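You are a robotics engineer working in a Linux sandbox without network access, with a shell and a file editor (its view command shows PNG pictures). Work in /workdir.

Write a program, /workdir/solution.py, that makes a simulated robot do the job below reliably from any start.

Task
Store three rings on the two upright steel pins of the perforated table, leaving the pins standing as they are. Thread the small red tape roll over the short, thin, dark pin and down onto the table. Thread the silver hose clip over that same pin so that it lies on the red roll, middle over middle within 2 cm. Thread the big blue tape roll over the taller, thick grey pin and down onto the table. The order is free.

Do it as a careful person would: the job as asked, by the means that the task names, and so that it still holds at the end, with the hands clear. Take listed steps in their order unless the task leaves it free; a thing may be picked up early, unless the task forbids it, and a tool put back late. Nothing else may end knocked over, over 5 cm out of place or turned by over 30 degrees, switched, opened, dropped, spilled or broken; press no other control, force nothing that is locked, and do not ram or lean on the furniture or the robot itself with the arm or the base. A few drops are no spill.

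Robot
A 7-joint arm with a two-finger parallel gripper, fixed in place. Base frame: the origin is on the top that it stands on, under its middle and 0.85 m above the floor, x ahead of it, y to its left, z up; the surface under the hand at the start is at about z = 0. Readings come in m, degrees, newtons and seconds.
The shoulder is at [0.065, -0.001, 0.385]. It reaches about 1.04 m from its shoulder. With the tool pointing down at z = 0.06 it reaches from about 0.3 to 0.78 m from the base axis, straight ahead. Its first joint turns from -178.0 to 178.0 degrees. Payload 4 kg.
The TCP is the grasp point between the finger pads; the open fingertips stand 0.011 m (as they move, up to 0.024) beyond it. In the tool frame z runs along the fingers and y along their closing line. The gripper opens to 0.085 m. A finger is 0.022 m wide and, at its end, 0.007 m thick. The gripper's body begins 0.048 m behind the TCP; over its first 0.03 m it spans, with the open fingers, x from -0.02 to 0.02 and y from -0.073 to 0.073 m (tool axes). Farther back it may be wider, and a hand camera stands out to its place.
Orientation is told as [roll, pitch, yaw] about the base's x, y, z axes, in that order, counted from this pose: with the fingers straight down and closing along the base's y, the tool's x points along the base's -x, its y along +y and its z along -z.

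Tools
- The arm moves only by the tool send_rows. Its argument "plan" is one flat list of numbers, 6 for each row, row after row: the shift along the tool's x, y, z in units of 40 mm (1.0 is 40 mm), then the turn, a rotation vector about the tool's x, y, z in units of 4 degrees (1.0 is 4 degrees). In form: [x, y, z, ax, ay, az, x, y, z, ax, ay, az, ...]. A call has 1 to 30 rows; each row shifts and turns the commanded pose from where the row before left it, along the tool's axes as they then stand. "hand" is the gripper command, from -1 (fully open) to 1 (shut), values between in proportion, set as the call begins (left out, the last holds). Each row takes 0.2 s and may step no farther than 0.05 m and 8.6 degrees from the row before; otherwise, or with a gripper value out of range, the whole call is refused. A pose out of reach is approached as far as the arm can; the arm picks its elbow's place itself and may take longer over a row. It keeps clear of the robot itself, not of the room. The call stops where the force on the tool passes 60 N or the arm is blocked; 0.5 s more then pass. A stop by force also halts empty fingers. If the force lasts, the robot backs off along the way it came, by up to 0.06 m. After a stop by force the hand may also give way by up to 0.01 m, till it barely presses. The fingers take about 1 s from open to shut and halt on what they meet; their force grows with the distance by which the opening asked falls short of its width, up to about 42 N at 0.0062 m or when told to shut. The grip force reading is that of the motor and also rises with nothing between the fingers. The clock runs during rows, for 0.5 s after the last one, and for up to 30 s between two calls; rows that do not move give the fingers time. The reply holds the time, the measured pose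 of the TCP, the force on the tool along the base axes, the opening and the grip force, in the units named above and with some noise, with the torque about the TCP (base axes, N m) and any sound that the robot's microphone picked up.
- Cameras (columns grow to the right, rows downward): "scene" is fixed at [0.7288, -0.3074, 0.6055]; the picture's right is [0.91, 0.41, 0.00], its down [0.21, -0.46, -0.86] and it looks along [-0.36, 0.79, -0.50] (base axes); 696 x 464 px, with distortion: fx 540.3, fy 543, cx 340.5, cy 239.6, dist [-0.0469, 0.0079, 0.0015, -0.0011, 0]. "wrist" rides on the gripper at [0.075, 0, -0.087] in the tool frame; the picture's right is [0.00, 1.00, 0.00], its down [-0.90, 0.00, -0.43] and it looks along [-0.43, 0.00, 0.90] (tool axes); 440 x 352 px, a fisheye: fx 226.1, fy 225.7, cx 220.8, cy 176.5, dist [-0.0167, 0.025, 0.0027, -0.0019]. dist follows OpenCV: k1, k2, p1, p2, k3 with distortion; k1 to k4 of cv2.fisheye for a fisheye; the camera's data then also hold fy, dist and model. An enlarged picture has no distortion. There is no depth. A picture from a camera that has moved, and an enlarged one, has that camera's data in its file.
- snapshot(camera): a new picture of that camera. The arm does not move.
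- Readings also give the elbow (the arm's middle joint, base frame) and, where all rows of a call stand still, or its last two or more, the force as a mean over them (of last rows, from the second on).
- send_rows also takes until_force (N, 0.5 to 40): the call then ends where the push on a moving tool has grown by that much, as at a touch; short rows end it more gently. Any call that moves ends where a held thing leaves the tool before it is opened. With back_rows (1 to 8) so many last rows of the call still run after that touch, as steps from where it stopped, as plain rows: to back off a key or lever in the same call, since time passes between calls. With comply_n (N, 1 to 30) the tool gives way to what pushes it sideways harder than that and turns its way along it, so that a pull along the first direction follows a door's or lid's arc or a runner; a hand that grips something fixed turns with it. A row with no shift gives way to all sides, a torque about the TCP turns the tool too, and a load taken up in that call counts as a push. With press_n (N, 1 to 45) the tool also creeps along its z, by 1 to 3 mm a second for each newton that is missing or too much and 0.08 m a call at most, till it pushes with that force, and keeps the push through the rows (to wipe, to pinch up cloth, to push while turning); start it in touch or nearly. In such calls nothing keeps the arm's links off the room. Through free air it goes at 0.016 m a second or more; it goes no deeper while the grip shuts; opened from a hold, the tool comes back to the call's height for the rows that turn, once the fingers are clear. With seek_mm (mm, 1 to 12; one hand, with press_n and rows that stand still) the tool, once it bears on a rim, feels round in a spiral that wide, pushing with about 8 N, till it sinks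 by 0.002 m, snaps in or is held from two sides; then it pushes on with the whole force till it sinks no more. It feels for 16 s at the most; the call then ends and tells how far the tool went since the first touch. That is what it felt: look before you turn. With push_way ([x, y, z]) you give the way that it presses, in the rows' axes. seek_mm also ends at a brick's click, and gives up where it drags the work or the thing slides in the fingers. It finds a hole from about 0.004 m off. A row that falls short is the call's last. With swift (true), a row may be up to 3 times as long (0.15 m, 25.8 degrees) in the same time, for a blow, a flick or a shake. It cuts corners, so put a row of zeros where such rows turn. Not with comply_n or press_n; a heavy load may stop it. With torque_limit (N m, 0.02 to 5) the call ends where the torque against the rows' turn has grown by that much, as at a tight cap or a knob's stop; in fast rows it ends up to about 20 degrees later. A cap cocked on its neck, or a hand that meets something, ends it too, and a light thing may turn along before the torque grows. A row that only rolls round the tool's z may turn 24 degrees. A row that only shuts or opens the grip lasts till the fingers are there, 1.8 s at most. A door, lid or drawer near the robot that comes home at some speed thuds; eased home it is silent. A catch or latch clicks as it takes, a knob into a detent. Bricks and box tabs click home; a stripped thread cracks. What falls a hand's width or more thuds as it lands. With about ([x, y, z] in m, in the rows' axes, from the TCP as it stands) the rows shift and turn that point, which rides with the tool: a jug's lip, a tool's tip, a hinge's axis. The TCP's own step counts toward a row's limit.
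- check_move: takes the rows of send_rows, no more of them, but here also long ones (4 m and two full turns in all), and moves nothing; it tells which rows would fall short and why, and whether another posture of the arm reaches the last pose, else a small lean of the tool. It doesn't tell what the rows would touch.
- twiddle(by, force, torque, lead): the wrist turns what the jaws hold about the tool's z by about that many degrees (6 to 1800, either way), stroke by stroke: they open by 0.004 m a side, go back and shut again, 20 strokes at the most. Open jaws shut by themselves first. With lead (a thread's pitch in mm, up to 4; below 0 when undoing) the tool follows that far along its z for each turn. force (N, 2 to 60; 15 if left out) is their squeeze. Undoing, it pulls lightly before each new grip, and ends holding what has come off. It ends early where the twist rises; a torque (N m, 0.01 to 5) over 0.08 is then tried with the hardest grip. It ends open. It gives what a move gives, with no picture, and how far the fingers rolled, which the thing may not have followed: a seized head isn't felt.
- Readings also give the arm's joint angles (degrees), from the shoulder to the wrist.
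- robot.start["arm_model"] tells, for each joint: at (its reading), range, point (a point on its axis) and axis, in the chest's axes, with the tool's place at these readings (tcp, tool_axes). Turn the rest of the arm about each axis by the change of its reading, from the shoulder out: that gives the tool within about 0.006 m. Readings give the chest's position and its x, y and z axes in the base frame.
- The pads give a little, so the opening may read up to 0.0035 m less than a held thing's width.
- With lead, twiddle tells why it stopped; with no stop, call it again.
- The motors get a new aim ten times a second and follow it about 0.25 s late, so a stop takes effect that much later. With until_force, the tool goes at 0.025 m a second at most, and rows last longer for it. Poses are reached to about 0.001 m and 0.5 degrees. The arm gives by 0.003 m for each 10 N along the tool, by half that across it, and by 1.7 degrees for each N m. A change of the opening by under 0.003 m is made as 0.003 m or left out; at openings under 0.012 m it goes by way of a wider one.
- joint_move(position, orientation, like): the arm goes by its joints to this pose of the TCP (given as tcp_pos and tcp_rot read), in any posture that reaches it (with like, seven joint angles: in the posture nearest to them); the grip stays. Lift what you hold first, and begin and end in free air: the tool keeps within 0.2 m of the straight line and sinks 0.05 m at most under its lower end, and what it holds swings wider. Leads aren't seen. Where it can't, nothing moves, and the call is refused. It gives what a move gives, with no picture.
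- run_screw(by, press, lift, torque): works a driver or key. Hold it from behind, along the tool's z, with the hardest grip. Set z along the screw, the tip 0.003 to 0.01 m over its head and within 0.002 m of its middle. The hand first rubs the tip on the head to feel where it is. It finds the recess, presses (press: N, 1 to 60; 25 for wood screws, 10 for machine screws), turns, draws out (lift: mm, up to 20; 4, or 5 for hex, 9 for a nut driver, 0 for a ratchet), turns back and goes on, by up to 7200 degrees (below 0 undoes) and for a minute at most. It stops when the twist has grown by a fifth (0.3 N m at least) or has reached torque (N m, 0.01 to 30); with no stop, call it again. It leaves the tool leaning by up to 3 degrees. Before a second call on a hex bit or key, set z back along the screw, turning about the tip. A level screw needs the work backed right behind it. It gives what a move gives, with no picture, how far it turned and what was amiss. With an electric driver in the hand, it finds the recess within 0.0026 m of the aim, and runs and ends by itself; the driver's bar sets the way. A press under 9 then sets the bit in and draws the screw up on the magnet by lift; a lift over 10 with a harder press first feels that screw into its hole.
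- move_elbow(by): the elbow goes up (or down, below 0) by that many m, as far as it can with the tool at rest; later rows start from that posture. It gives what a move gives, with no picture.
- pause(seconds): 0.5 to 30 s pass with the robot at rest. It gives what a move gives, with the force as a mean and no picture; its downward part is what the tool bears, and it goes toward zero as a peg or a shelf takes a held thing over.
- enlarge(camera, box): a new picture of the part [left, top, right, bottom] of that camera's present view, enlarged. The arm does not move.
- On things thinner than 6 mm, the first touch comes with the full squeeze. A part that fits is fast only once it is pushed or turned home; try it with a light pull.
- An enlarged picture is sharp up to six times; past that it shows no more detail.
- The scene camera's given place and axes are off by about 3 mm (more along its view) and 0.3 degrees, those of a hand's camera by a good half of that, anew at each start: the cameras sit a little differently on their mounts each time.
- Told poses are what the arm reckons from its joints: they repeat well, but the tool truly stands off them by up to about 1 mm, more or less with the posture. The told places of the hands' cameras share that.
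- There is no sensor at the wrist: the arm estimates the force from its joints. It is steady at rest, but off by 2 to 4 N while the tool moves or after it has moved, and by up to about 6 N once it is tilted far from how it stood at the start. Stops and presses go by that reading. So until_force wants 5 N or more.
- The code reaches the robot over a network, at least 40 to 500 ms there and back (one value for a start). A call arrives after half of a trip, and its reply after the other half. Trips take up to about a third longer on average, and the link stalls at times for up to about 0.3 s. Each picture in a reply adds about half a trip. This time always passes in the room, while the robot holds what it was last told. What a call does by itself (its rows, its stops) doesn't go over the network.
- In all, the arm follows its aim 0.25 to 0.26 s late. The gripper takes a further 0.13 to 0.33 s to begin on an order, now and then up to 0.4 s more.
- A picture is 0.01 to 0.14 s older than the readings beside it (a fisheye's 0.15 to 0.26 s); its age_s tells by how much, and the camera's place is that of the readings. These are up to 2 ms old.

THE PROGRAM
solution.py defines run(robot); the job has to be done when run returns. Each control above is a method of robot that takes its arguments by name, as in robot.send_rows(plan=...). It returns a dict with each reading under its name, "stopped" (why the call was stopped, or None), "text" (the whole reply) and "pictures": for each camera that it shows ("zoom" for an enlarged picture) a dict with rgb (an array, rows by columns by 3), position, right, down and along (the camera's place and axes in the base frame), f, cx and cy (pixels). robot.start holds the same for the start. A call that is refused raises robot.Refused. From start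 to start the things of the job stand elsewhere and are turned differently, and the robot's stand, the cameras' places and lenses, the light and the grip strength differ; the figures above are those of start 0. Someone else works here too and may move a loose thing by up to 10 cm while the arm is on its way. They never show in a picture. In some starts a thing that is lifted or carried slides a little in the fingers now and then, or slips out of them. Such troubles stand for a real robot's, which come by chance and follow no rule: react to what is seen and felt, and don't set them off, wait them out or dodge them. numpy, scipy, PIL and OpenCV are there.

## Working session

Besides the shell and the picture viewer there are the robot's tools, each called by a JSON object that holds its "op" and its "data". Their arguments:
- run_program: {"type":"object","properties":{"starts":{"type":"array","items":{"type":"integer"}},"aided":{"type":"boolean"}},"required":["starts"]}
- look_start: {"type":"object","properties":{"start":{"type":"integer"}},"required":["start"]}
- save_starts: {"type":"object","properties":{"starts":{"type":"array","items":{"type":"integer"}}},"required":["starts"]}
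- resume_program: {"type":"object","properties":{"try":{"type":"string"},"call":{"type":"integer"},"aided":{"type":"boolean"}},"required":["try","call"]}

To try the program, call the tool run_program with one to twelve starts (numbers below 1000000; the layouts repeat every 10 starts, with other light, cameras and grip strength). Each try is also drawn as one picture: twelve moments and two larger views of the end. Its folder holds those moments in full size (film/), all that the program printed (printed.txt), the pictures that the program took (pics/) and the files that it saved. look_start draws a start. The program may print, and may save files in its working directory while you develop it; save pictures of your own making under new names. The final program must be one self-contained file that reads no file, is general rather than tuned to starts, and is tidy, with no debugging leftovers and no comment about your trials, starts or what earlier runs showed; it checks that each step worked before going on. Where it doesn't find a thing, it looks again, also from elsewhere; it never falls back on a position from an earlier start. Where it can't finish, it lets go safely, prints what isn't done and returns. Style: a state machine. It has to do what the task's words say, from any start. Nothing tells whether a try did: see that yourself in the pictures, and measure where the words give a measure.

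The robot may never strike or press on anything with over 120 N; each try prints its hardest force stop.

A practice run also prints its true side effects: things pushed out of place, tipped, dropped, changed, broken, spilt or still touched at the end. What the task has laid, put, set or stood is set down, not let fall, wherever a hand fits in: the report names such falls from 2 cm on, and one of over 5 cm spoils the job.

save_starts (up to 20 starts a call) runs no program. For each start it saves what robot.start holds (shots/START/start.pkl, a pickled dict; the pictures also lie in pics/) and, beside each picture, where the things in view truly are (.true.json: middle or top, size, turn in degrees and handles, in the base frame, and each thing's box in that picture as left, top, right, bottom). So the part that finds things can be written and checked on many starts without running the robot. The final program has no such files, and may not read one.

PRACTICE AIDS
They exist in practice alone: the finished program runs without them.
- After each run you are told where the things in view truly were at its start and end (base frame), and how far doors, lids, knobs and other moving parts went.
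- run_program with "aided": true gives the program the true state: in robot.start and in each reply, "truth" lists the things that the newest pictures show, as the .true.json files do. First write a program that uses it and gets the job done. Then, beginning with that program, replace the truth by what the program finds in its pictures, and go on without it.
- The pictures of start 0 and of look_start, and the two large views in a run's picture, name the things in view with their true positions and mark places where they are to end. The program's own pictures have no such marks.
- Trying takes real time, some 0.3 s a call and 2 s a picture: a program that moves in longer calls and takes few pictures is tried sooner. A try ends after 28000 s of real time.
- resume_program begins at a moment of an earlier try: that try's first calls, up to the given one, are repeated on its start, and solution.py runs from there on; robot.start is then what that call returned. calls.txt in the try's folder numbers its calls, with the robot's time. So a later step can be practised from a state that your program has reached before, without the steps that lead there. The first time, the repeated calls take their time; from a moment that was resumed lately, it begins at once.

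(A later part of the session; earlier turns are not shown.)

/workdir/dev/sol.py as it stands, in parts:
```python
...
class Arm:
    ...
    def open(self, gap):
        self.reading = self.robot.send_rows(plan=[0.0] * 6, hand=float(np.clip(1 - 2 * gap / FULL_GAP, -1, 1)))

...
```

```bash
cd /workdir && cat src/e_arm.py src/f_job.py
```

```text
# -------------------------------------------------------------------------------- the arm

class Stuck(Exception):
    """The arm did not get where it was sent, or lost what it held."""


class Arm:
    """Straight moves, the gripper and the wrist camera."""
    ROW_TIME = 0.2
    MAX_ROWS = 30

    def __init__(self, robot):
        self.robot = robot
        self.reading = robot.start
        self.mount_error = np.zeros(3)
        self._first_picture = robot.start["pictures"]["wrist"]
        view = View(self._first_picture, self.pose.axes)
        self.camera_place = self.pose.to_tool(view.position)
        self.camera_axes = self.pose.axes.T @ view.axes

    @property
    def pose(self):
        axes = turn("xyz", self.reading["tcp_rot"]) @ np.diag([-1.0, 1.0, -1.0])
        return Pose(np.array(self.reading["tcp_pos"]), axes)

    @property
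    def gap(self):
        return self.reading["finger_gap"]

    @property
    def is_twisted(self):
        """Whether the upper arm or the forearm has rolled far from the plain posture."""
        joints = self.reading["joint angles"]
        return abs(joints[2]) > 65 or abs(joints[4]) > 85

    def _follow(self, poses, **options):
        """Send the poses as rows; tells whether the last one was reached without a stop."""
        for first in range(0, len(poses), self.MAX_ROWS):
            part = poses[first:first + self.MAX_ROWS]
            plan = []
            for a, b in zip([self.pose, *part], part):
                plan += [*a.to_tool(b.position) / 0.04,
                         *Rotation.from_matrix(a.axes.T @ b.axes).as_rotvec(degrees=True) / 4]
            self.reading = self.robot.send_rows(plan=[float(v) for v in plan], **options)
            distance, angle = self.pose.difference(part[-1])
            if self.reading["stopped"] or distance > 0.008 or angle > 2.5:
                return False
        return True

    def move(self, goal, speed=0.2):
        """Glide to a pose through free air."""
        start = self.pose
        marks = start.towards(goal, np.linspace(0, 1, 7))
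        distance, angle = np.sum([a.difference(b) for a, b in zip(marks, marks[1:])], 0)
        if distance < 0.002 and angle < 1:
            return
        s = np.linspace(0, 1, int(1.5 * max(distance / (speed * self.ROW_TIME), angle / 6)) + 3)[1:]
        if not self._follow(start.towards(goal, s * s * (3 - 2 * s)) + [goal]):
            raise Stuck(self.reading["stopped"] or "a pose is out of reach")

    def feel(self, goal, step=0.004, force=7):
        """Creep to a pose in steps; tells whether it got there without meeting `force`."""
        distance, angle = self.pose.difference(goal)
        rows = int(max(distance / step, angle / 2)) + 1
        return self._follow(self.pose.towards(goal, np.linspace(0, 1, rows + 1)[1:]), until_force=force)

    def set_posture(self, goal, joints):
        """Go to a pose by the joints, in the posture nearest to the given one."""
        angles = Rotation.from_matrix(goal.axes @ np.diag([-1.0, 1.0, -1.0])).as_euler("xyz", degrees=True)
        self.reading = self.robot.joint_move(position=goal.position.tolist(), orientation=angles.tolist(),
                                             like=[float(v) for v in joints])

    def raise_elbow(self, z):
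        sag = z - self.reading["elbow"][2]
        if sag > 0.04:
            self.reading = self.robot.move_elbow(by=float(sag))

    def refresh(self):
        self.reading = self.robot.pause(seconds=0.5)

    def open(self, gap):
        self.reading = self.robot.send_rows(plan=[0.0] * 6, hand=float(np.clip(1 - 2 * gap / FULL_GAP, -1, 1)))

    def shut(self):
        self.open(0.0)

    def look(self):
        picture = self.robot.snapshot(camera="wrist")["pictures"]["wrist"]
        return View(picture, self.pose.axes, self.mount_error)

    def look_at(self, point, radius):
        """An enlarged picture of a ball around a point."""
        pose = self.pose
        right, down, along = (pose.axes @ self.camera_axes).T
        whole = View({**self._first_picture, "position": pose.to_base(self.camera_place),
                      "right": right, "down": down, "along": along}, pose.axes, self.mount_error)
        pixels = whole.project(point + radius * np.array([right, -right, down, -down]))
        middle = np.clip((pixels.min(0) + pixels.max(0)) / 2, 30, whole.size - 30)
        half = np.maximum(np.ptp(pixels, axis=0) / 2, 30)
        box = [*np.maximum(middle - half, 0), *np.minimum(middle + half, whole.size)]
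        picture = self.robot.enlarge(camera="wrist", box=[int(v) for v in box])["pictures"]["zoom"]
        return View(picture, pose.axes, self.mount_error)


# ---------------------------------------------------------------------- the state machine

class State(Enum):
    SURVEY = auto()      # sweep the camera over the table and map it
    FIND_PINS = auto()   # measure both pins, and with them the camera's mount
    CHOOSE = auto()      # take up the next ring that is not stored
    LOCATE = auto()      # look closely where the ring should be
    SEARCH = auto()      # look for it further afield
    REACH = auto()       # bring the open fingers around it
    GRIP = auto()        # shut them and lift it
    CARRY = auto()       # bring it over its pin
    THREAD = auto()      # lower it until the pin is through
    SEAT = auto()        # lower it until it bears
    RELEASE = auto()     # let go and withdraw
    PUT_DOWN = auto()    # lay it on a free spot instead
    RECOVER = auto()     # get clear after a slip or a stopped move
    REVIEW = auto()      # inspect all that is stored
    FINISH = auto()      # leave the hand empty and clear, and report
    DONE = auto()


SWEEPS = ((8, 22, 36, 50, 64), (71, 57, 43, 29, 15, 1), (-13, -27, -41), (78, 92))
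MAP_LOW, MAP_HIGH = np.array([-0.1, -0.6]), np.array([1.0, 1.0])
MAX_PICKS = 20        # for each ring
MAX_SETBACKS = 3      # for each ring: times that it is not found or cannot be gripped
MAX_MISHAPS = 40      # slips and stopped moves in all
CARRY_HEIGHT = 0.035  # of a ring's foot over the table
HOVER_GAP = 0.012     # of a ring's foot over its pin
GRIP_RANGE = {RED: (0.056, 0.066), CLIP: (0.037, 0.055), BLUE: (0.013, 0.028)}


class Job:
    def __init__(self, robot):
        self.robot = robot
        self.arm = Arm(robot)
        self.room = Room(robot.start["arm_model"], robot.start["chest position"])
        self.surveys = self.mishaps = 0
        self.wide_views, self.search_views = [], []
        self.pins_measured = False
        self.stored = set()
        self.picks = dict.fromkeys(PIN_OF, 0)
        self.setbacks = dict.fromkeys(PIN_OF, 0)
        self.ring = None         # the ring in work
        self.parking = False     # whether it is only being moved out of the way
        self.planned_hold = None # how it should sit in the fingers
        self.hold = None         # how it does, while it is gripped
        self.origin = None       # the pose at which it was gripped
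        self.heading = 0.0       # of the tool at the pin
        self.alignments = 0      # over the pin with this grip

    def run(self):
        state = State.SURVEY
        while state is not State.DONE:
            try:
                state = getattr(self, state.name.lower())()
            except (Stuck, self.robot.Refused):
                self.mishaps += 1
                state = State.RECOVER if self.mishaps < MAX_MISHAPS else State.FINISH

    # ---- moving

    def station(self, bearing, radius=0.46, z=0.35, lean=22):
        """A pose high over the table, at a bearing from the shoulder."""
        return Pose(at_height(self.room.shoulder, z) + radius * direction(bearing), attitude(bearing, lean))

    def go_aloft(self, bearing):
        """Rise over everything and take up a plain, elbow-up posture."""
        pose = self.arm.pose
        if pose.position[2] < 0.25:
            self.travel(self.station(self.room.bearing(pose.position)))
        self.arm.move(self.arm.pose.raised_to(0.42))
        self.arm.set_posture(self.station(bearing, 0.33, 0.45, 0), [bearing, 0, 0, 100, 0, 80, 0])

    def travel(self, goal):
        """Go to a pose around or over all that is known to stand in the way, with the elbow up."""
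        route = plan_route(self.room, self.arm.pose, goal, hand_spheres(self.arm.gap), self.hold)
        try:
            if route is None:
                raise Stuck("there is no clear way")
            for corner in route:
                legs = int(self.arm.pose.difference(corner)[1] / 35) + 1
                for pose in self.arm.pose.towards(corner, np.arange(1, legs + 1) / legs):
                    self.arm.move(pose, 0.12 if self.hold else 0.2)
                    self.arm.raise_elbow(self.room.wrist_and_elbow(pose)[1][2])
        except Stuck:
            if not self.has_slipped():
                self.room.failed_poses.append(goal)
            raise
        self.check_grip()

    def feel(self, goal, step=0.004, force=7):
        """Creep to a pose with the ring in the hand; tells whether nothing was met."""
        arrived = self.arm.feel(goal, step, force)
        self.check_grip()
        return arrived

    def withdraw(self):
        """Lift the empty hand straight up, out of the things around it."""
        pose = self.arm.pose
        pins = [pin.height for pin in PINS if pin in self.room.things
                and level_distance(pose.position, self.room.things[pin].top) < 0.1]
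        self.arm.feel(pose.raised_to(max(pins, default=BLUE.height) + 0.045), 0.005, 12)

    def has_slipped(self):
        if self.hold is None:
            return False
        least, most = GRIP_RANGE[self.ring]
        return "left the tool" in (self.arm.reading["stopped"] or "") or not least < self.arm.gap < most

    def check_grip(self):
        if self.has_slipped():
            raise Stuck("the ring is not in the fingers")

    def let_go(self):
        """Open just enough to free the ring, note where it should lie, and withdraw."""
        ring, top = self.ring, self.hold.sighting(self.arm.pose).top
        on_pin = level_distance(top, self.room.things[PIN_OF[ring]].top) < ring.bore
        self.room.things[ring] = Sighting(at_height(top, ring.height + on_pin * SEAT_HEIGHT[ring]), UP)
        gap, self.hold = self.hold.gap + RELEASE_SLACK[ring], None
        self.arm.open(gap)
        self.withdraw()

    # ---- looking

    def viewpoint(self, target, twist, styles, distance):
        """A clear pose from which the camera sees the target a little from the side, or None.

        `styles` lists (lean of the tool, slant of the line of sight) to choose from.
        """
        options = []
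        hand = hand_spheres(FULL_GAP)
        for (lean, slant), change, farther in product(styles, (0, 25, -25, 50, -50), (0, 0.05, 0.12, 0.2)):
            heading = self.room.bearing(target) + np.clip(twist + change, -90, 90)
            camera = target - (distance + farther) * attitude(heading, slant)[:, 2]
            axes = attitude(heading, lean)
            pose = Pose(camera - axes @ self.arm.camera_place, axes)
            if self.room.robot_clearance(pose, hand) > 0.015:
                options.append((self.room.cost(pose, hand, floor=0.05) + abs(change) / 15 + 30 * farther, pose))
        return cheapest(options)

    def face(self, target, twist=0, styles=((0, -20), (20, 20), (30, 20), (40, 20), (45, 40)), distance=0.21):
        """Bring the camera to bear on a point; tells whether that is possible."""
        pose = self.viewpoint(target, twist, styles, distance)
        if pose is not None:
            if self.arm.is_twisted:
                self.go_aloft(self.room.bearing(target))
            self.travel(pose)
            if self.arm.gap < FULL_GAP - 0.004:
                self.arm.open(FULL_GAP)
        return pose is not None

    def taken(self, shape, stacked=False):
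        """Other things that would mislead the search for a colourless shape, as (top, radius)."""
        if shape is CLIP:
            others, share = (TALL_PIN,) if stacked else (TALL_PIN, SHORT_PIN, RED), 0.6
        else:
            others, share = () if shape.tint or stacked else (RED, BLUE, *PINS), 1.0
        return [(seen.top, share * other.radius) for other, seen in self.room.things.items()
                if other in others and other is not shape]

    def measure(self, shape, guess, slack=0.02):
        """Look for a shape near a guess from where the arm is; returns (view, sighting)."""
        view = self.arm.look_at(guess.top, shape.radius + slack + 0.008)
        stacked = self.pins_measured and level_distance(
            guess.top, self.room.things[PIN_OF.get(shape, shape)].top) < 0.04
        return view, recognise(shape, view, guess, slack, self.taken(shape, stacked))

    def shift_of(self, shape):
        """How far a thing is from where it was noted, by another look; None if it is not there."""
        noted = self.room.things[shape]
        _, seen = self.measure(shape, noted, 0.01)
        there = seen.score > SURE - 0.1 and level_distance(seen.top, noted.top) < 0.006
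        return at_height(seen.top - noted.top, 0) if there else None

    def inspect(self, ring, guess, twists=(0,)):
        """Look closely at a place, from one side after another; tells whether the ring is there."""
        for twist in twists:
            if self.face(guess.top, twist):
                _, seen = self.measure(ring, guess)
                if seen.score >= SURE:
                    self.room.things[ring] = seen
                    return True
        return False

    def measure_pin(self, pin):
        """Looks at a pin from three sides, as (pin, view, sighting); empty if it is not found."""
        for guess in candidates(pin, self.search_views, MAP_LOW, MAP_HIGH, self.taken(pin), 4):
            self.room.things[pin] = guess
            looks = []
            for twist, style in ((0, (20, 20)), (60, (0, -20)), (-60, (0, -20))):
                if self.face(guess.top, twist, (style,)):
                    view, seen = self.measure(pin, guess)
                    if seen.score < SURE or (looks and level_distance(seen.top, looks[0][2].top) > 0.009):
                        break
                    looks.append((pin, view, seen))
            if len(looks) >= 2:
                return looks
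        self.room.things.pop(pin, None)
        return []

    def measure_hold(self, least_score=0.5):
        """See how the ring sits in the fingers; tells whether it could be made out."""
        pose = self.arm.pose
        guess = self.hold.sighting(pose)
        seen = recognise_held(self.ring, self.arm.look_at(guess.top, self.ring.radius + 0.016), guess)
        if seen.score < least_score or np.linalg.norm(seen.top - guess.top) > 0.008:
            self.arm.refresh()
            self.check_grip()
        if seen.score < least_score:
            return False
        self.hold = replace(self.hold, top=pose.to_tool(seen.top), axis=seen.axis @ pose.axes)
        return True

    def is_seated(self, ring):
        """Whether the ring was last seen lying level around its pin, on what should bear it."""
        seen, pin = self.room.things[ring], PIN_OF[ring]
        around_pin = level_distance(seen.top, self.room.things[pin].top) < ring.bore - pin.radius + 0.004
        down = abs(seen.top[2] - SEAT_HEIGHT[ring] - ring.height) < 0.005 and seen.tilt < 8
        on_red = ring is not CLIP or (
            RED in self.stored and level_distance(seen.top, self.room.things[RED].top) < 0.02)
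        return around_pin and down and on_red

    def scan(self, bearings):
        """Take pictures of the table from a row of stations."""
        self.search_views = []
        if self.arm.is_twisted:
            self.go_aloft(bearings[0])
        if self.arm.gap < FULL_GAP - 0.004:
            self.travel(self.station(bearings[0]))
            self.arm.open(FULL_GAP)
        for bearing in bearings:
            self.travel(self.station(bearing))
            self.wide_views.append(self.arm.look())
            middle = at_height(self.room.shoulder, 0) + 0.66 * direction(bearing)
            self.search_views.append(self.arm.look_at(middle, 0.25))

    def note_loose_rings(self):
        """Note where the latest pictures show the rings that are not stored."""
        for ring in (RED, BLUE, CLIP):
            if ring not in self.stored:
                for guess in candidates(ring, self.search_views, MAP_LOW, MAP_HIGH, self.taken(ring), 1):
                    self.room.things[ring] = guess

    # ---- the states

    def survey(self):
        if self.surveys == len(SWEEPS):
            return State.FINISH
        bearings = SWEEPS[self.surveys]
        self.surveys += 1
        self.arm.open(FULL_GAP)
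        way_back = np.linspace(max(bearings) + 6, min(bearings) - 4, 7)
        self.go_aloft(way_back[0])
        for bearing in way_back:
            self.arm.move(self.station(bearing, 0.33, 0.45, 0))
            self.wide_views.append(self.arm.look())
        earlier = self.search_views
        self.scan(bearings)
        self.search_views += earlier
        self.room.things.clear()
        for shape in (RED, BLUE, *PINS, CLIP):
            for guess in candidates(shape, self.search_views, MAP_LOW, MAP_HIGH, self.taken(shape), 1):
                self.room.things[shape] = guess
        self.room.berths = [self.room.things[ring].top for ring in (RED, BLUE) if ring in self.room.things]
        self.room.set_clutter(height_map(self.wide_views, MAP_LOW, MAP_HIGH, Room.CELL), MAP_LOW)
        return State.FIND_PINS

    def find_pins(self):
        looks = [self.measure_pin(pin) for pin in PINS]
        if not all(looks):
            return State.SURVEY
        offset, places, misfit = mount_error(sum(looks, []))
        if misfit > 0.003:
            return State.SURVEY
        self.arm.mount_error = offset
        self.room.things.update({pin: Sighting(top, UP) for pin, top in places.items()})
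        self.pins_measured = True
        return State.CHOOSE

    def choose(self):
        rings = [ring for ring in PIN_OF if ring not in self.stored
                 and self.picks[ring] < MAX_PICKS and self.setbacks[ring] < MAX_SETBACKS
                 and (ring is not CLIP or RED in self.stored)]
        if not rings:
            return State.REVIEW
        self.ring, self.parking = min(rings, key=self.setbacks.get), False
        return State.LOCATE

    def locate(self):
        guess = self.room.things.get(self.ring)
        if guess is None or not self.inspect(self.ring, guess):
            return State.SEARCH
        return self.after_sighting()

    def after_sighting(self):
        if self.is_seated(self.ring):
            self.stored.add(self.ring)
            return State.CHOOSE
        seen = self.room.things[self.ring]
        if seen.top[2] < self.ring.height + 0.002 and all(
                level_distance(seen.top, berth) > 0.04 for berth in self.room.berths):
            self.room.berths.append(seen.top)
        return State.REACH

    def search(self):
        ring = self.ring
        last = self.room.things.get(ring)
        if last is not None and self.face(at_height(last.top, 0), 0, ((20, 0), (30, 15), (45, 35)), 0.36):
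            view = self.arm.look_at(at_height(last.top, 0), 0.17)
            guesses = candidates(ring, [view], last.top - 0.25, last.top + 0.25, self.taken(ring), 2)
            if any(self.inspect(ring, guess) for guess in guesses) or self.inspect(ring, last, (50, -50)):
                return self.after_sighting()
        seat = at_height(self.room.things[PIN_OF[ring]].top, SEAT_HEIGHT[ring] + ring.height)
        if self.picks[ring] and self.inspect(ring, Sighting(seat, UP)):
            return self.after_sighting()
        for bearings in SWEEPS:
            self.scan(bearings)
            guesses = candidates(ring, self.search_views, MAP_LOW, MAP_HIGH, self.taken(ring), 3)
            if any(self.inspect(ring, guess, (0, 40)) for guess in guesses):
                return self.after_sighting()
        self.setbacks[ring] += 1
        return State.CHOOSE

    def reach(self):
        ring, arm, room = self.ring, self.arm, self.room
        plan = None if self.parking else plan_grip(room, ring, threaded=True)
        if plan is None and not self.parking:
            self.parking = True
            pin_top = room.things[PIN_OF[ring]].top
            for other in PIN_OF:
                if (other is not ring and other not in self.stored and other in room.things
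                        and level_distance(room.things[other].top, pin_top) < ring.radius + other.radius + 0.04):
                    self.ring = other
                    return State.LOCATE
        plan = plan or plan_grip(room, ring, threaded=False)
        if plan is None or self.picks[ring] == MAX_PICKS:
            self.setbacks[ring] += 1
            return State.CHOOSE
        self.picks[ring] += 1
        self.planned_hold, pose = plan
        arm.open(APPROACH_GAP[ring])
        self.travel(pose.shifted(UP * 0.045))
        shift = self.shift_of(ring)
        if shift is None:
            return State.LOCATE
        self.origin = pose.shifted(shift)
        arm.move(self.origin.shifted(UP * 0.03), 0.1)
        arm.feel(self.origin, 0.005, 8)
        if self.shift_of(ring) is not None:
            if arm.pose.position[2] < self.origin.position[2] + 0.003:
                return State.GRIP
            room.failed_poses.append(self.origin)
        self.withdraw()
        return State.LOCATE

    def grip(self):
        self.arm.shut()
        self.hold = replace(self.planned_hold, gap=max(self.planned_hold.gap, self.arm.gap))
        self.alignments = 0
        if self.has_slipped():
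            self.room.failed_poses.append(self.origin)
            return State.RECOVER
        self.feel(self.arm.pose.shifted(UP * CARRY_HEIGHT), 0.005, 12)
        if not self.measure_hold():
            self.room.failed_poses.append(self.origin)
            self.feel(self.origin, 0.004, 6)
            return State.RELEASE
        return State.PUT_DOWN if self.parking else State.CARRY

    def over_pin(self, foot):
        return self.hold.pose_on_pin(self.room.things[PIN_OF[self.ring]].top, foot, self.heading)

    def carry(self):
        self.heading = plan_threading(self.room, self.hold, self.arm.pose)
        self.alignments += 1
        if self.heading is None or self.alignments > 5:
            return State.PUT_DOWN
        hover = PIN_OF[self.ring].height + HOVER_GAP
        self.travel(self.over_pin(hover))
        if not self.measure_hold():
            return State.PUT_DOWN
        distance, angle = self.arm.pose.difference(self.over_pin(hover))
        return State.THREAD if distance < 0.005 and angle < 6 else State.CARRY

    def thread(self):
        pin = PIN_OF[self.ring]
        self.feel(self.over_pin(pin.height + 0.006))
        if self.feel(self.over_pin(pin.height - 0.010), 0.003):
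            return State.SEAT
        self.feel(self.over_pin(pin.height + HOVER_GAP), 0.004, 12)
        self.measure_hold()
        return State.CARRY

    def seat(self):
        ring, rest = self.ring, SEAT_HEIGHT[self.ring]
        if self.feel(self.over_pin(rest + 0.005)):
            self.feel(self.over_pin(rest - 0.012), 0.0015, 6)
        if self.foot_height() > rest + 0.004:
            self.measure_hold(0.3)   # the pin hides part of the ring
        if self.foot_height() < rest + 0.010:
            return State.RELEASE
        self.room.failed_poses.append(self.over_pin(rest))
        self.arm.refresh()
        self.check_grip()
        hover = self.over_pin(PIN_OF[ring].height + HOVER_GAP)
        self.feel(self.arm.pose.raised_to(hover.position[2]), 0.004, 10)
        self.alignments += 1
        return State.CARRY

    def foot_height(self):
        return self.hold.sighting(self.arm.pose).top[2] - self.ring.height

    def release(self):
        self.let_go()
        return State.LOCATE

    def set_down(self, pose):
        self.travel(pose.shifted(UP * CARRY_HEIGHT))
        self.feel(pose.shifted(-UP * 0.015), 0.003, 6)
        self.let_go()

    def put_down(self):
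        self.set_down(plan_put_down(self.room, self.hold, self.arm.pose.position) or self.origin)
        if not self.parking:
            self.scan(SWEEPS[0])
            self.note_loose_rings()
        return State.CHOOSE

    def recover(self):
        if self.has_slipped():
            self.let_go()
            return State.LOCATE
        if self.hold:
            self.arm.refresh()
            self.check_grip()
            self.feel(self.arm.pose.shifted(UP * 0.015), 0.004, 12)
            return State.PUT_DOWN if self.parking else State.CARRY
        self.withdraw()
        self.go_aloft(self.room.bearing(self.arm.pose.position))
        return State.CHOOSE if self.pins_measured else State.SURVEY

    def review(self):
        for ring in [ring for ring in PIN_OF if ring in self.stored]:
            if not (self.inspect(ring, self.room.things[ring], (0, 50, -50)) and self.is_seated(ring)
                    and self.shift_of(PIN_OF[ring]) is not None):
                self.stored.discard(ring)
                self.setbacks[ring] += 1
                return State.CHOOSE
        return State.FINISH

    def finish(self):
        with suppress(Stuck, self.robot.Refused):
            if self.hold and not self.has_slipped():
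                self.set_down(self.origin)
        with suppress(Stuck, self.robot.Refused):
            if self.hold:
                self.arm.feel(self.arm.pose.shifted(-UP * self.arm.pose.position[2]), 0.003, 6)
                self.let_go()
            self.arm.feel(self.arm.pose.raised_to(0.16), 0.005, 15)
        missing = [ring for ring in PIN_OF if ring not in self.stored]
        for ring in missing:
            print(f"Not done: the {ring.name} is not stored on the {PIN_OF[ring].name}.")
        if not missing:
            print("All three rings are stored on their pins.")
        return State.DONE


def run(robot):
    Job(robot).run()
```

```bash
cd /workdir && cat src/z_dev.py src/z_stress.py dev/build.sh dev/st.py dev/lg.sh; python3 dev/st.py 014_start46 014_start47
```

```text
# ======== development logging (not part of the final program)
import pickle as _pk, time as _tm, traceback as _tb
_L = []; _D = []; _T = {}
def _f(v):
    if isinstance(v, Sighting): return f"[{_f(v.top)} tilt{v.tilt:.0f} s{v.score:.2f}" + (f" h{azimuth_of(v.housing):.0f}]" if v.housing is not None else "]")
    if isinstance(v, Pose): return f"<{_f(v.position)} h{v.heading:.0f} l{np.degrees(np.arccos(min(1,-v.axes[2,2]))):.0f}>"
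    if isinstance(v, Hold): return f"Hold({_f(v.top)} ax{np.round(v.axis,2).tolist()} gap{v.gap*1000:.1f})"
    if isinstance(v, Shape): return v.name
    if isinstance(v, View): return "view"
    if isinstance(v, np.ndarray): return "(" + ",".join(f"{x*1000:.1f}" for x in v.ravel()[:6]) + ")"
    if isinstance(v, (tuple, list)): return "(" + " ".join(_f(x) for x in v[:6]) + ")"
    if isinstance(v, dict): return "{" + " ".join(_f(k) + ":" + _f(x) for k, x in v.items()) + "}"
    if isinstance(v, (float, np.floating)): return f"{v:.4g}"
    return str(v)[:40]
def _log(s):
    _L.append(s); open("log.txt", "a").write(s + "\n")
_NAMES = {RED: "insulating tape", BLUE: "masking tape", CLIP: "hose clip", SHORT_PIN: "short stop pin", TALL_PIN: "long stop pin"}
def _truth(shape):
    t = _T.get(_NAMES[shape])
    if not t: return ""
    c = np.array(t["centre"], float); c[2] += t["size"][2] / 2
    if shape is CLIP: c -= 0.0037 * direction(t["yaw"] - 90.0)
    return f" TRUE {_f(c)} tilt{t['tilt']} yaw{t['yaw']}"
class _Spy:
    def __init__(s, r): s._r = r; s.start = r.start; s.Refused = r.Refused; s.n = 0
    def __getattr__(s, name):
        def call(**kw):
            r = getattr(s._r, name)(**kw); s.n += 1
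            _T.update({t["name"]: t for t in r.get("truth", [])})
            if "tcp_pos" in r:
                o = {k: (round(v, 2) if isinstance(v, float) else v) for k, v in kw.items() if k in ("hand", "until_force")}
                _log(f"    #{s.n} t{r['t']} {name[:4]} n{len(kw.get('plan', []))//6} {o or ''} {_f(np.array(r['tcp_pos']))} {r['tcp_rot']} F{r['contact_force']} gap{r['finger_gap']*1000:.1f}/{r['gripper_force']} q{[round(q) for q in r['joint angles']]} e{r['elbow'][2]:.2f} {(r['stopped'] or '')[:48]} {r.get('sound', '')}")
            else: _log(f"    #{s.n} {name} {kw.get('box', '')}")
            return r
        return call
def _wrap(name, keep=False):
    fn = globals()[name]
    def w(*a, **k):
        t = _tm.process_time(); r = fn(*a, **k)
        sh = a[0] if isinstance(a[0], Shape) else None
        _log(f"  {name} {sh.name if sh else ''} -> {_f(r)}{_truth(sh) if sh and name == 'fit' else ''} {_tm.process_time()-t:.1f}s")
        if keep: _D.append((name, [dict(vars(x)) if isinstance(x, (View, Sighting)) else x.name if isinstance(x, Shape) else x for x in a], dict(vars(r)), dict(_T), _L[-1], _S[0]))
        return r
    globals()[name] = w
_S = [""]
_wrap("fit", True)
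for _n in ("candidates", "mount_error", "plan_grip", "plan_put_down"): _wrap(_n)
def _state(name):
    fn = getattr(Job, name)
    def w(s):
        _S[0] = name
        _log(f"== {name.upper()} {s.ring.name if s.ring else ''} t{s.arm.reading['t']} {_f(s.hold) if s.hold else ''}")
        try: return fn(s)
        except Exception as e:
            _log(f"!! {type(e).__name__} {e}"[:200]); raise
    setattr(Job, name, w)
for _s in State:
    if hasattr(Job, _s.name.lower()): _state(_s.name.lower())
_pr = plan_route
def plan_route(*a):
    t = _tm.process_time(); r = _pr(*a)
    if r is None or len(r) > 3 or _tm.process_time() - t > 0.5: _log(f"  route {_f(r)} {_tm.process_time()-t:.1f}s")
    return r
def run(robot):
    job = Job(_Spy(robot))
    try: job.run()
    finally:
        _pk.dump(dict(fits=_D, wide=[vars(v) for v in job.wide_views[:12]], search=[vars(v) for v in job.search_views], truth=_T), open("dev.pkl", "wb"))

# ---- practice-only fault injection: drop each ring near its pin
_rng = np.random.default_rng(); _drops = {}
_move = Arm.move; _J = []
_init = Job.__init__
def _i(s, r): _init(s, r); _J.append(s)
Job.__init__ = _i
def _m(s, goal, speed=0.2):
    job = _J[0]
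    if job.hold and _S[0] == "carry" and _drops.get(job.ring, 0) < 2:
        pin = job.room.things[PIN_OF[job.ring]].top
        if level_distance(job.hold.sighting(goal).top, pin) < 0.02:
            d = s.pose.difference(goal)[0]
            want = _rng.uniform(0, job.ring.radius + PIN_OF[job.ring].radius + 0.005)
            if d > want + 0.002:
                _drops[job.ring] = _drops.get(job.ring, 0) + 1
                mid = s.pose.towards(goal, [1 - want / d])[0]
                _move(s, mid, speed); _log(f"!! INJECT {want*1000:.0f}")
                s.open(job.hold.gap + 0.012); s.shut()
                raise Stuck("injected, not in the fingers")
    return _move(s, goal, speed)
Arm.move = _m
#!/bin/bash
cd /workdir
cat src/[a-f]_*.py > solution.py
cp solution.py dev/sol.py
[ -n "$1" ] && cat src/z_dev.py >> solution.py
[ "$1" = stress ] && cat src/z_stress.py >> solution.py
python3 -c "import ast;ast.parse(open('solution.py').read())" && wc -l solution.py
import sys,re
# compact trace: state sequence, exceptions, touches, worst errors
for run in sys.argv[1:]:
    L=open(f'/workdir/runs/{run}/log.txt').read().split('\n')
    out=[]; ring=''; emin=9; last=None; st=''
    for l in L:
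        m=re.match(r'== (\w+) (\w*)',l)
        if m:
            st=m[1]; r={'hose':'clip'}.get(m[2],m[2])
            if r!=ring and st not in('SURVEY','FIND_PINS'): out.append('|'+r+':'); ring=r
            if st not in('CHOOSE',): out.append(st[:3].lower() if st not in('REVIEW','RELEASE','RECOVER','SEARCH','FINISH','PUT_DOWN') else {'REVIEW':'review','RELEASE':'rel','RECOVER':'RECOVER','SEARCH':'SEARCH','FINISH':'end','PUT_DOWN':'PUTDOWN'}[st])
        elif l.startswith('!!'): out.append('!'+('slip' if 'left' in l or 'not in the f' in l else l[3:40]))
        elif 'stopped' in l and 'force' in l:
            z=re.search(r'\((-?[\d.]+),(-?[\d.]+),(-?[\d.]+)\)',l); out.append(f'^{float(z[3]):.0f}')
        e=re.search(r' e(\d\.\d\d)',l)
        if e: emin=min(emin,float(e[1]))
        if ' join ' in l and st!='SURVEY': out.append('J')
        if ' move ' in l: out.append('E')
    print(run,' '.join(out),f'emin{emin}')
#!/bin/bash
# brief log: states, fits, stops
grep -E "^==|^!!|fit |plan_|mount|stopped|route|move n" runs/$1/log.txt | sed -e 's/ q\[[^]]*\]//' -e 's/ tape roll//' -e 's/hose //' | cut -c1-${2:-150}
014_start46 sur fin |red: loc rea gri car !INJECT 45 !slip RECOVER loc rea gri car !INJECT 5 !slip RECOVER loc |clip: loc rea gri car !INJECT 13 !slip RECOVER loc SEARCH rea gri car !INJECT 19 !slip RECOVER loc rea |blue: loc rea E gri car !INJECT 54 !slip RECOVER loc rea E gri car !INJECT 15 !slip RECOVER loc E |clip: loc rea loc rea review end emin0.36
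014_start47 sur fin |red: loc rea gri car !INJECT 30 !slip RECOVER loc rea gri car !INJECT 12 !slip RECOVER loc |clip: loc rea gri car !INJECT 8 !slip RECOVER loc SEARCH E E J E E E E !Refused it found no way there; nothin RECOVER !Refused it found no way there; nothin RECOVER !Refused it found no way there; nothin RECOVER !Refused it found no way there; nothin RECOVER !Refused it found no way there; nothin RECOVER !Refused it found no way there; nothin RECOVER !Refused it found no way there; nothin RECOVER !Refused it found no way there; nothin RECOVER !Refused it found no way there; nothin RECOVER !Refused it found no way there; nothin RECOVER !Refused it found no way there; nothin RECOVER !Refused it found no way there; nothin RECOVER !Refused it found no way there; nothin RECOVER !Refused it found no way there; nothin RECOVER !Refused it found no way there; nothin RECOVER !Refused it found no way there; nothin RECOVER !Refused it found no way there; nothin RECOVER !Refused it found no way there; nothin RECOVER !Refused it found no way there; nothin RECOVER !Refused it found no way there; nothin RECOVER !Refused it found no way there; nothin RECOVER !Refused it found no way there; nothin RECOVER !Refused it found no way there; nothin RECOVER !Refused it found no way there; nothin RECOVER !Refused it found no way there; nothin RECOVER !Refused it found no way there; nothin RECOVER !Refused it found no way there; nothin RECOVER !Refused it found no way there; nothin RECOVER !Refused it found no way there; nothin RECOVER !Refused it found no way there; nothin RECOVER !Refused it found no way there; nothin RECOVER !Refused it found no way there; nothin RECOVER !Refused it found no way there; nothin RECOVER !Refused it found no way there; nothin RECOVER !Refused it found no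 way there; nothin RECOVER !Refused it found no way there; nothin RECOVER !Refused it found no way there; nothin end emin0.46
```

```bash
cd /workdir && awk '/== LOCATE hose/{c++} c>=2' runs/014_start47/log.txt | cut -c1-210 | head -120
```

```text
== LOCATE hose clip t205.0 
    #112 t207.3 send n8  (496.9,407.0,111.8) [0.3, 7.3, -156.5] F[-0.6, 1.0, 0.6] gap52.4/0.1 q[40, 53, -8, 81, 14, 40, -31] e0.64  
    #113 t209.5 send n8  (496.5,406.8,138.8) [-0.1, 0.1, -137.3] F[-0.4, -0.2, 2.0] gap52.4/0.0 q[35, 55, -16, 71, 16, 55, -10] e0.62  
    #114 t210.9 send n1 {'hand': -1.0} (496.5,406.8,138.8) [-0.1, 0.1, -137.3] F[-0.4, -0.2, 2.0] gap85.1/0.0 q[35, 55, -16, 71, 16, 55, -10] e0.62  
    #115 enlarge [169, 103, 273, 206]
  candidates hose clip -> ([(501.3,400.7,29.0) tilt0 s0.54]) 0.0s
  fit hose clip -> [(500.8,402.3,29.0) tilt0 s0.44] TRUE (479.9,433.3,30.0) tilt92 yaw178.0 0.3s
  fit hose clip -> [(498.1,397.3,15.1) tilt5 s0.83] TRUE (479.9,433.3,30.0) tilt92 yaw178.0 0.6s
  fit hose clip -> [(498.2,397.3,15.2) tilt5 s0.83] TRUE (479.9,433.3,30.0) tilt92 yaw178.0 0.4s
== SEARCH hose clip t210.9 
    #116 t214.5 send n7  (469.0,380.4,253.2) [0.0, 19.9, -137.0] F[-0.1, 1.1, 0.1] gap85.1/0.0 q[32, 32, -16, 99, 17, 31, -14] e0.74  
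    #117 enlarge [121, 58, 320, 256]
  candidates hose clip -> ([(448.8,409.7,10.0) tilt0 s0.34] [(632.5,443.4,10.0) tilt0 s0.29]) 0.2s
    #118 t217.1 send n8  (446.4,407.9,118.4) [0.2, 0.1, -133.3] F[1.7, 0.0, 1.8] gap85.1/0.1 q[38, 54, -15, 81, 17, 48, -12] e0.64  
    #119 enlarge [168, 103, 273, 207]
  candidates hose clip -> ([(445.9,392.4,10.0) tilt0 s0.25]) 0.0s
  fit hose clip -> [(446.6,393.0,10.0) tilt0 s0.29] TRUE (479.9,433.3,30.0) tilt92 yaw178.0 0.2s
  fit hose clip -> [(447.2,391.1,13.6) tilt13 s0.36] TRUE (479.9,433.3,30.0) tilt92 yaw178.0 0.6s
  fit hose clip -> [(457.4,422.1,33.1) tilt43 s0.47] TRUE (479.9,433.3,30.0) tilt92 yaw178.0 0.4s
    #120 t220.8 send n8  (544.5,374.3,100.9) [-0.2, 20.1, -142.4] F[-1.2, -1.5, 1.3] gap85.1/0.1 q[33, 51, -7, 94, 20, 16, -17] e0.65  
    #121 enlarge [167, 33, 273, 127]
  candidates hose clip -> ([(642.8,430.3,10.0) tilt0 s0.28]) 0.0s
  fit hose clip -> [(643.3,430.6,10.0) tilt0 s0.25] TRUE (479.9,433.3,30.0) tilt92 yaw178.0 0.3s
  fit hose clip -> [(642.5,429.8,23.6) tilt29 s0.34] TRUE (479.9,433.3,30.0) tilt92 yaw178.0 0.5s
  fit hose clip -> [(628.2,446.2,15.6) tilt16 s0.33] TRUE (479.9,433.3,30.0) tilt92 yaw178.0 0.4s
    #122 t224.7 send n10  (521.4,390.2,119.9) [-0.1, 9.9, -114.5] F[-2.3, 0.7, -0.9] gap85.1/0.0 q[24, 55, -26, 82, 26, 40, 8] e0.63  
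    #123 t227.2 send n10  (498.5,405.6,138.5) [0.1, -0.1, -87.1] F[-0.2, -1.0, 3.2] gap85.1/0.1 q[28, 59, -31, 70, 31, 59, 30] e0.61  
    #124 enlarge [169, 103, 273, 206]
  candidates hose clip -> ([(498.3,401.9,29.0) tilt0 s0.57]) 0.0s
  fit hose clip -> [(500.3,401.9,29.0) tilt0 s0.46] TRUE (479.9,433.3,30.0) tilt92 yaw178.0 0.2s
  fit hose clip -> [(499.3,397.4,16.1) tilt3 s0.84] TRUE (479.9,433.3,30.0) tilt92 yaw178.0 0.6s
  fit hose clip -> [(499.3,397.4,16.1) tilt3 s0.84] TRUE (479.9,433.3,30.0) tilt92 yaw178.0 0.4s
    #125 t231.5 send n11  (498.1,406.3,138.5) [-0.1, -0.2, -120.3] F[-0.7, -1.4, 1.0] gap85.1/0.1 q[32, 57, -23, 70, 23, 58, 2] e0.62  
    #126 t234.3 send n11  (496.4,407.8,138.9) [-0.1, 0.0, -153.9] F[0.1, 0.8, 3.1] gap85.1/0.1 q[36, 56, -15, 71, 15, 56, -27] e0.62  
    #127 t237.0 send n11  (495.5,409.5,138.7) [0.1, 0.2, 173.1] F[-0.2, 0.5, 1.3] gap85.1/0.0 q[39, 55, -8, 71, 8, 55, -56] e0.63  
    #128 enlarge [169, 103, 273, 206]
  candidates hose clip -> ([(501.9,398.3,29.0) tilt0 s0.56]) 0.0s
  fit hose clip -> [(502.4,399.9,29.0) tilt0 s0.48] TRUE (479.9,433.3,30.0) tilt92 yaw178.0 0.2s
  fit hose clip -> [(498.1,398.4,14.8) tilt17 s0.84] TRUE (479.9,433.3,30.0) tilt92 yaw178.0 0.5s
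  fit hose clip -> [(498.3,398.8,15.4) tilt19 s0.85] TRUE (479.9,433.3,30.0) tilt92 yaw178.0 0.4s
    #129 t240.7 send n9  (497.1,403.5,138.7) [0.1, 0.2, -162.6] F[-1.5, 0.4, 1.3] gap85.1/0.1 q[36, 55, -14, 72, 14, 55, -35] e0.63  
    #130 t243.1 send n9  (497.2,397.6,138.4) [-0.2, 0.1, -137.6] F[-0.8, -1.2, 1.3] gap85.1/0.1 q[32, 55, -20, 73, 20, 55, -13] e0.63  
    #131 enlarge [169, 103, 273, 206]
  candidates hose clip -> ([(501.5,400.5,29.0) tilt0 s0.54]) 0.0s
  fit hose clip -> [(498.7,398.1,29.0) tilt0 s0.47] TRUE (479.9,433.3,30.0) tilt92 yaw178.0 0.2s
  fit hose clip -> [(498.6,398.1,16.3) tilt2 s0.83] TRUE (479.9,433.3,30.0) tilt92 yaw178.0 0.6s
  fit hose clip -> [(498.7,398.1,16.8) tilt2 s0.83] TRUE (479.9,433.3,30.0) tilt92 yaw178.0 0.5s
    #132 t247.2 send n10  (505.9,230.9,244.9) [0.2, 10.8, -154.5] F[-1.9, 2.2, -1.8] gap85.1/0.1 q[15, 31, -18, 101, 16, 40, -16] e0.75  
    #133 t249.7 send n10  (514.8,63.0,349.0) [-0.4, 22.1, -172.3] F[-1.3, 0.8, 0.9] gap85.1/0.0 q[-6, 11, -16, 111, 5, 37, -4] e0.80  
    #134 snapshot 
    #135 enlarge [111, 0, 331, 205]
    #136 t252.0 send n7  (487.1,172.8,349.8) [0.4, 22.0, -157.9] F[-1.6, -0.6, 0.4] gap85.1/0.1 q[4, 12, -21, 110, 9, 37, -8] e0.80  
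    #137 snapshot 
    #138 enlarge [110, 0, 329, 205]
    #139 t254.2 send n7  (431.9,270.8,350.4) [-0.2, 22.0, -144.1] F[0.5, 1.1, 1.3] gap85.1/0.1 q[13, 12, -27, 110, 10, 38, -9] e0.80  
    #140 snapshot 
    #141 enlarge [112, 0, 331, 205]
    #142 t256.4 send n7  (355.3,352.0,350.1) [0.1, 21.9, -130.0] F[-1.2, 0.6, 3.7] gap85.1/0.1 q[21, 13, -34, 110, 14, 38, -13] e0.80  
    #143 snapshot 
    #144 enlarge [111, 0, 330, 204]
    #145 t258.7 send n7  (261.9,412.8,351.1) [-0.2, 22.0, -116.1] F[-0.3, -2.2, 1.2] gap85.1/0.0 q[31, 14, -39, 110, 16, 38, -15] e0.79  
    #146 snapshot 
    #147 enlarge [111, 0, 330, 205]
  candidates hose clip -> ([(130.0,586.2,10.0) tilt0 s0.41] [(448.8,407.5,10.0) tilt0 s0.39] [(640.0,411.2,10.0) tilt0 s0.38]) 1.3s
    #148 t263.6 send n14  (116.9,475.4,99.3) [0.1, 20.3, -96.9] F[-1.5, 0.5, 2.6] gap85.1/0.0 q[88, 43, 7, 122, 44, -6, -45] e0.69  
    #149 enlarge [167, 33, 273, 127]
  candidates hose clip -> ([(152.3,600.1,10.0) tilt0 s0.37]) 0.0s
  fit hose clip -> [(152.3,600.3,10.0) tilt0 s0.43] TRUE (479.9,433.3,30.0) tilt92 yaw178.0 0.3s
  fit hose clip -> [(149.9,601.0,16.4) tilt4 s0.49] TRUE (479.9,433.3,30.0) tilt92 yaw178.0 0.8s
  fit hose clip -> [(135.4,591.6,18.7) tilt12 s0.34] TRUE (479.9,433.3,30.0) tilt92 yaw178.0 1.2s
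  route (<(116.9,475.4,99.3) h83 l20> <(25.1,543.0,109.6) h103 l10> <(131.6,583.7,120.0) h123 l0> <(131.6,583.7,120.0) h123 l0>) 0.1s
    #150 t268.5 send n8  (25.0,542.5,109.4) [0.0, 10.2, -76.7] F[1.6, 0.6, 1.0] gap85.1/0.0 q[73, 52, -31, 97, 45, 33, -26] e0.65  
    #151 t270.7 send n8  (131.7,584.1,119.9) [0.0, 0.0, -56.6] F[-1.6, 0.6, 1.9] gap85.1/0.1 q[64, 62, -41, 73, 42, 60, 13] e0.59  
    #152 t272.6 move n0  (131.5,584.2,119.9) [0.0, 0.0, -56.6] F[-1.7, 1.6, 0.2] gap85.1/0.0 q[76, 56, -14, 74, 14, 52, 31] e0.62  
    #153 enlarge [169, 103, 272, 206]
  candidates hose clip -> ([(148.7,571.9,10.0) tilt0 s0.36]) 0.0s
  fit hose clip -> [(149.9,571.4,10.0) tilt0 s0.40] TRUE (479.9,433.3,30.0) tilt92 yaw178.0 0.2s
  fit hose clip -> [(147.1,575.2,18.3) tilt9 s0.47] TRUE (479.9,433.3,30.0) tilt92 yaw178.0 0.7s
  fit hose clip -> [(147.4,575.0,16.8) tilt10 s0.47] TRUE (479.9,433.3,30.0) tilt92 yaw178.0 0.3s
    #154 t275.8 send n6  (131.8,584.1,200.0) [0.0, 0.0, -56.7] F[-0.7, -0.2, 1.1] gap85.1/0.1 q[75, 50, -16, 71, 13, 61, 32] e0.66  
    #155 t278.2 send n9  (237.0,524.6,200.7) [0.0, 0.0, -82.4] F[0.6, 1.4, 0.2] gap85.1/0.1 q[66, 45, -10, 80, 8, 56, 20] e0.68  
    #156 t280.6 send n9  (341.1,464.6,199.7) [0.0, 0.0, -107.8] F[-0.8, -0.3, 0.4] gap85.1/0.0 q[56, 43, -4, 82, 4, 54, 11] e0.69  
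    #157 t283.0 send n9  (446.5,404.7,199.2) [-0.1, -0.1, -134.0] F[-1.1, -0.6, 0.4] gap85.1/0.1 q[48, 45, 3, 78, -3, 57, 2] e0.68  
    #158 t284.5 send n5  (446.1,405.7,120.2) [0.2, -0.1, -133.6] F[0.6, 1.7, -0.2] gap85.1/0.0 q[48, 52, 3, 81, -3, 47, 2] e0.65  
    #159 enlarge [169, 103, 272, 205]
  candidates hose clip -> ([(446.4,392.0,10.0) tilt0 s0.25]) 0.0s
  fit hose clip -> [(446.6,391.8,10.0) tilt0 s0.30] TRUE (479.9,433.3,30.0) tilt92 yaw178.0 0.2s
  fit hose clip -> [(450.5,396.1,29.4) tilt24 s0.36] TRUE (479.9,433.3,30.0) tilt92 yaw178.0 1.3s
  fit hose clip -> [(458.6,422.6,36.5) tilt46 s0.49] TRUE (479.9,433.3,30.0) tilt92 yaw178.0 0.4s
    #160 t288.6 send n7  (448.2,405.6,120.6) [0.3, 0.0, -113.5] F[-0.2, 3.7, -0.2] gap85.1/0.0 q[45, 52, -2, 81, 3, 47, 18] e0.64  
    #161 t290.6 send n7  (447.6,404.2,120.2) [0.0, 0.1, -93.6] F[0.0, 0.0, 2.0] gap85.1/0.1 q[42, 52, -8, 81, 8, 47, 34] e0.64  
    #162 enlarge [170, 103, 273, 205]
  candidates hose clip -> ([(472.8,423.2,10.0) tilt0 s0.25]) 0.0s
  fit hose clip -> [(473.4,423.6,10.0) tilt0 s0.28] TRUE (479.9,433.3,30.0) tilt92 yaw178.0 0.3s
  fit hose clip -> [(474.5,424.6,21.7) tilt33 s0.36] TRUE (479.9,433.3,30.0) tilt92 yaw178.0 0.4s
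  fit hose clip -> [(447.4,397.4,25.1) tilt27 s0.35] TRUE (479.9,433.3,30.0) tilt92 yaw178.0 0.4s
    #163 t294.4 send n9  (542.9,406.0,119.7) [-0.1, -0.1, -119.2] F[-0.6, 0.3, 1.2] gap85.1/0.1 q[39, 60, -2, 62, 2, 58, 20] e0.60  
    #164 t296.8 send n9  (637.3,409.9,120.2) [-0.2, -0.2, -144.5] F[-0.4, 2.2, 2.3] gap85.1/0.0 q[36, 74, 3, 30, -3, 76, 1] e0.50  
    #165 enlarge [170, 102, 273, 205]
  candidates hose clip -> ([(650.3,434.1,10.0) tilt0 s0.30]) 0.0s
  fit hose clip -> [(651.3,434.5,10.0) tilt0 s0.25] TRUE (479.9,433.3,30.0) tilt92 yaw178.0 0.2s
  fit hose clip -> [(659.1,441.3,62.3) tilt20 s0.47] TRUE (479.9,433.3,30.0) tilt92 yaw178.0 0.4s
  fit hose clip -> [(655.0,421.6,37.5) tilt7 s0.43] TRUE (479.9,433.3,30.0) tilt92 yaw178.0 0.4s
    #166 t300.6 send n10  (629.5,375.6,106.9) [0.0, 20.4, -124.9] F[-1.6, -0.5, 1.5] gap85.1/0.1 q[24, 58, -10, 76, -1, 28, 28] e0.61  
    #167 t303.2 send n10  (621.9,340.7,92.2) [0.1, 39.7, -104.6] F[-0.7, 0.6, 3.5] gap85.1/0.1 q[-7, 69, -42, 87, 8, 14, 62] e0.54  
    #168 t306.7 move n0  (621.7,340.7,92.0) [0.1, 39.7, -104.6] F[-0.7, 1.2, 1.5] gap85.1/0.1 q[10, 61, -10, 87, -68, 28, 122] e0.59  
    #169 enlarge [168, 102, 272, 205]
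  candidates hose clip -> ([(642.5,412.5,10.0) tilt0 s0.29]) 0.0s
  fit hose clip -> [(646.1,414.3,10.0) tilt0 s0.28] TRUE (479.9,433.3,30.0) tilt92 yaw178.0 0.2s
  fit hose clip -> [(640.8,407.5,23.9) tilt19 s0.36] TRUE (479.9,433.3,30.0) tilt92 yaw178.0 0.7s
  fit hose clip -> [(640.7,407.3,24.3) tilt19 s0.36] TRUE (479.9,433.3,30.0) tilt92 yaw178.0 0.3s
    #170 t312.8 send n21  (209.8,434.2,350.3) [0.0, 21.9, -108.8] F[-1.2, 2.1, 0.9] gap85.1/0.1 q[96, 10, 30, 112, -11, 38, 11] e0.80  
    #171 snapshot 
    #172 enlarge [111, 0, 330, 204]
    #173 t315.0 send n7  (310.3,385.0,349.8) [-0.1, 22.1, -123.1] F[-1.0, 0.5, 0.9] gap85.1/0.0 q[87, 11, 36, 112, -13, 38, 13] e0.80  
    #174 snapshot 
    #175 enlarge [111, 0, 330, 205]
    #176 t317.2 send n7  (396.5,313.7,350.0) [0.1, 22.1, -136.8] F[-2.8, 0.6, 2.1] gap85.1/0.1 q[79, 12, 44, 112, -16, 38, 16] e0.80  
    #177 snapshot 
    #178 enlarge [111, 1, 330, 205]
```

```bash
cd /workdir && ls runs/014_start47 runs/014_start47/film runs/014_start46; ls runs/014_start47/pics | tail -30
```

```text
runs/014_start46:
calls.txt
dev.pkl
film
film.png
log.txt
pics
printed.txt
solution.py

runs/014_start47:
calls.txt
dev.pkl
film
film.png
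log.txt
pics
printed.txt
solution.py

runs/014_start47/film:
00_0s.png
01_27s.png
02_72s.png
03_93s.png
04_120s.png
05_153s.png
06_183s.png
07_232s.png
08_294s.png
09_371s.png
10_438s.png
11_530s.png
260_zoom.json
260_zoom.png
264_zoom.json
264_zoom.png
268_zoom.json
268_zoom.png
271_zoom.json
271_zoom.png
274_zoom.json
274_zoom.png
277_zoom.json
277_zoom.png
285_wrist.json
285_wrist.png
286_zoom.json
286_zoom.png
288_wrist.json
288_wrist.png
289_zoom.json
289_zoom.png
293_zoom.json
293_zoom.png
296_zoom.json
296_zoom.png
298_zoom.json
298_zoom.png
301_zoom.json
301_zoom.png
306_zoom.json
306_zoom.png
```

```bash
cd /workdir && grep -n -B14 -A6 -m1 "Refused" runs/014_start47/log.txt | cut -c1-230; python3 - <<'E'
from PIL import Image
import glob
fs=[f for f in sorted(glob.glob('/workdir/runs/014_start47/pics/*_zoom.png')) if 114<=int(f.split('/')[-1][:3])<=132]
ims=[Image.open(f).convert('RGB').resize((440,440)) for f in fs]
print(fs)
W=Image.new('RGB',(440*4,440*2))
for i,im in enumerate(ims[:8]): W.paste(im,(440*(i%4),440*(i//4)))
W.save('/tmp/m.png')
E
```

```text
463-  fit hose clip -> [(140.9,579.7,10.0) tilt0 s0.49] TRUE (479.9,433.3,30.0) tilt92 yaw178.0 0.3s
464-  fit hose clip -> [(142.7,575.7,19.1) tilt2 s0.55] TRUE (479.9,433.3,30.0) tilt92 yaw178.0 0.5s
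465-  fit hose clip -> [(150.5,560.2,32.8) tilt33 s0.59] TRUE (479.9,433.3,30.0) tilt92 yaw178.0 0.6s
466-    #264 t484.5 send n8  (98.1,464.8,106.7) [0.0, 19.9, -71.5] F[0.8, 0.9, 0.2] gap85.1/0.1 q[78, 42, -1, 121, 87, -9, -58] e0.70  
467-    #265 t487.0 send n8  (-3.1,437.3,119.7) [0.0, -0.1, -81.7] F[0.6, 1.9, 2.0] gap85.1/0.0 q[127, 49, 45, 108, 130, -45, -135] e0.66  
468-    #266 t489.0 move n0  (-3.4,437.4,119.9) [-0.1, 0.0, -81.6] F[1.7, 1.2, 2.2] gap85.1/0.2 q[108, 42, 15, 108, 161, -33, -162] e0.69  
469-    #267 enlarge [169, 102, 273, 205]
470-  candidates hose clip -> () 0.0s
471-  fit hose clip -> [(-4.5,442.5,10.0) tilt0 s0.12] TRUE (479.9,433.3,30.0) tilt92 yaw178.0 0.3s
472-  fit hose clip -> [(-9.8,450.7,20.0) tilt39 s0.26] TRUE (479.9,433.3,30.0) tilt92 yaw178.0 0.4s
473-    #268 t494.9 send n11  (-5.8,455.4,350.0) [0.2, 22.1, -81.6] F[0.4, 0.2, 0.5] gap85.1/0.1 q[160, 37, 96, 112, 124, -62, -126] e0.72  
474-    #269 t495.8 move n0  (-5.8,455.4,349.8) [0.1, 22.1, -81.7] F[0.4, 0.3, 0.6] gap85.1/0.1 q[160, 37, 96, 112, 124, -62, -126] e0.72  
475-    #270 t496.7 move n0  (-5.8,455.4,349.8) [0.1, 22.1, -81.7] F[0.3, 0.3, 0.5] gap85.1/0.0 q[160, 37, 96, 112, 124, -62, -126] e0.72  
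476-    #271 t498.2 send n5  (-5.8,455.8,420.3) [0.2, 22.1, -81.7] F[0.6, 1.2, 0.7] gap85.1/0.0 q[161, 39, 108, 103, 126, -76, -129] e0.71  
477:!! Refused it found no way there; nothing moved
478-== RECOVER hose clip t498.2 
479-    #272 t499.1 send n1 {'until_force': 12} (-5.9,455.6,420.2) [0.1, 22.1, -81.7] F[0.6, 1.2, 0.8] gap85.1/0.0 q[161, 39, 108, 103, 126, -76, -129] e0.71  
480-!! Refused it found no way there; nothing moved
481-== RECOVER hose clip t499.1 
482-    #273 t499.9 send n1 {'until_force': 12} (-5.9,455.6,420.2) [0.1, 22.1, -81.7] F[0.6, 1.3, 0.7] gap85.1/0.0 q[161, 39, 108, 103, 126, -76, -129] e0.71  
483-!! Refused it found no way there; nothing moved
['/workdir/runs/014_start47/pics/115_zoom.png', '/workdir/runs/014_start47/pics/117_zoom.png', '/workdir/runs/014_start47/pics/121_zoom.png', '/workdir/runs/014_start47/pics/124_zoom.png', '/workdir/runs/014_start47/pics/128_zoom.png']
```

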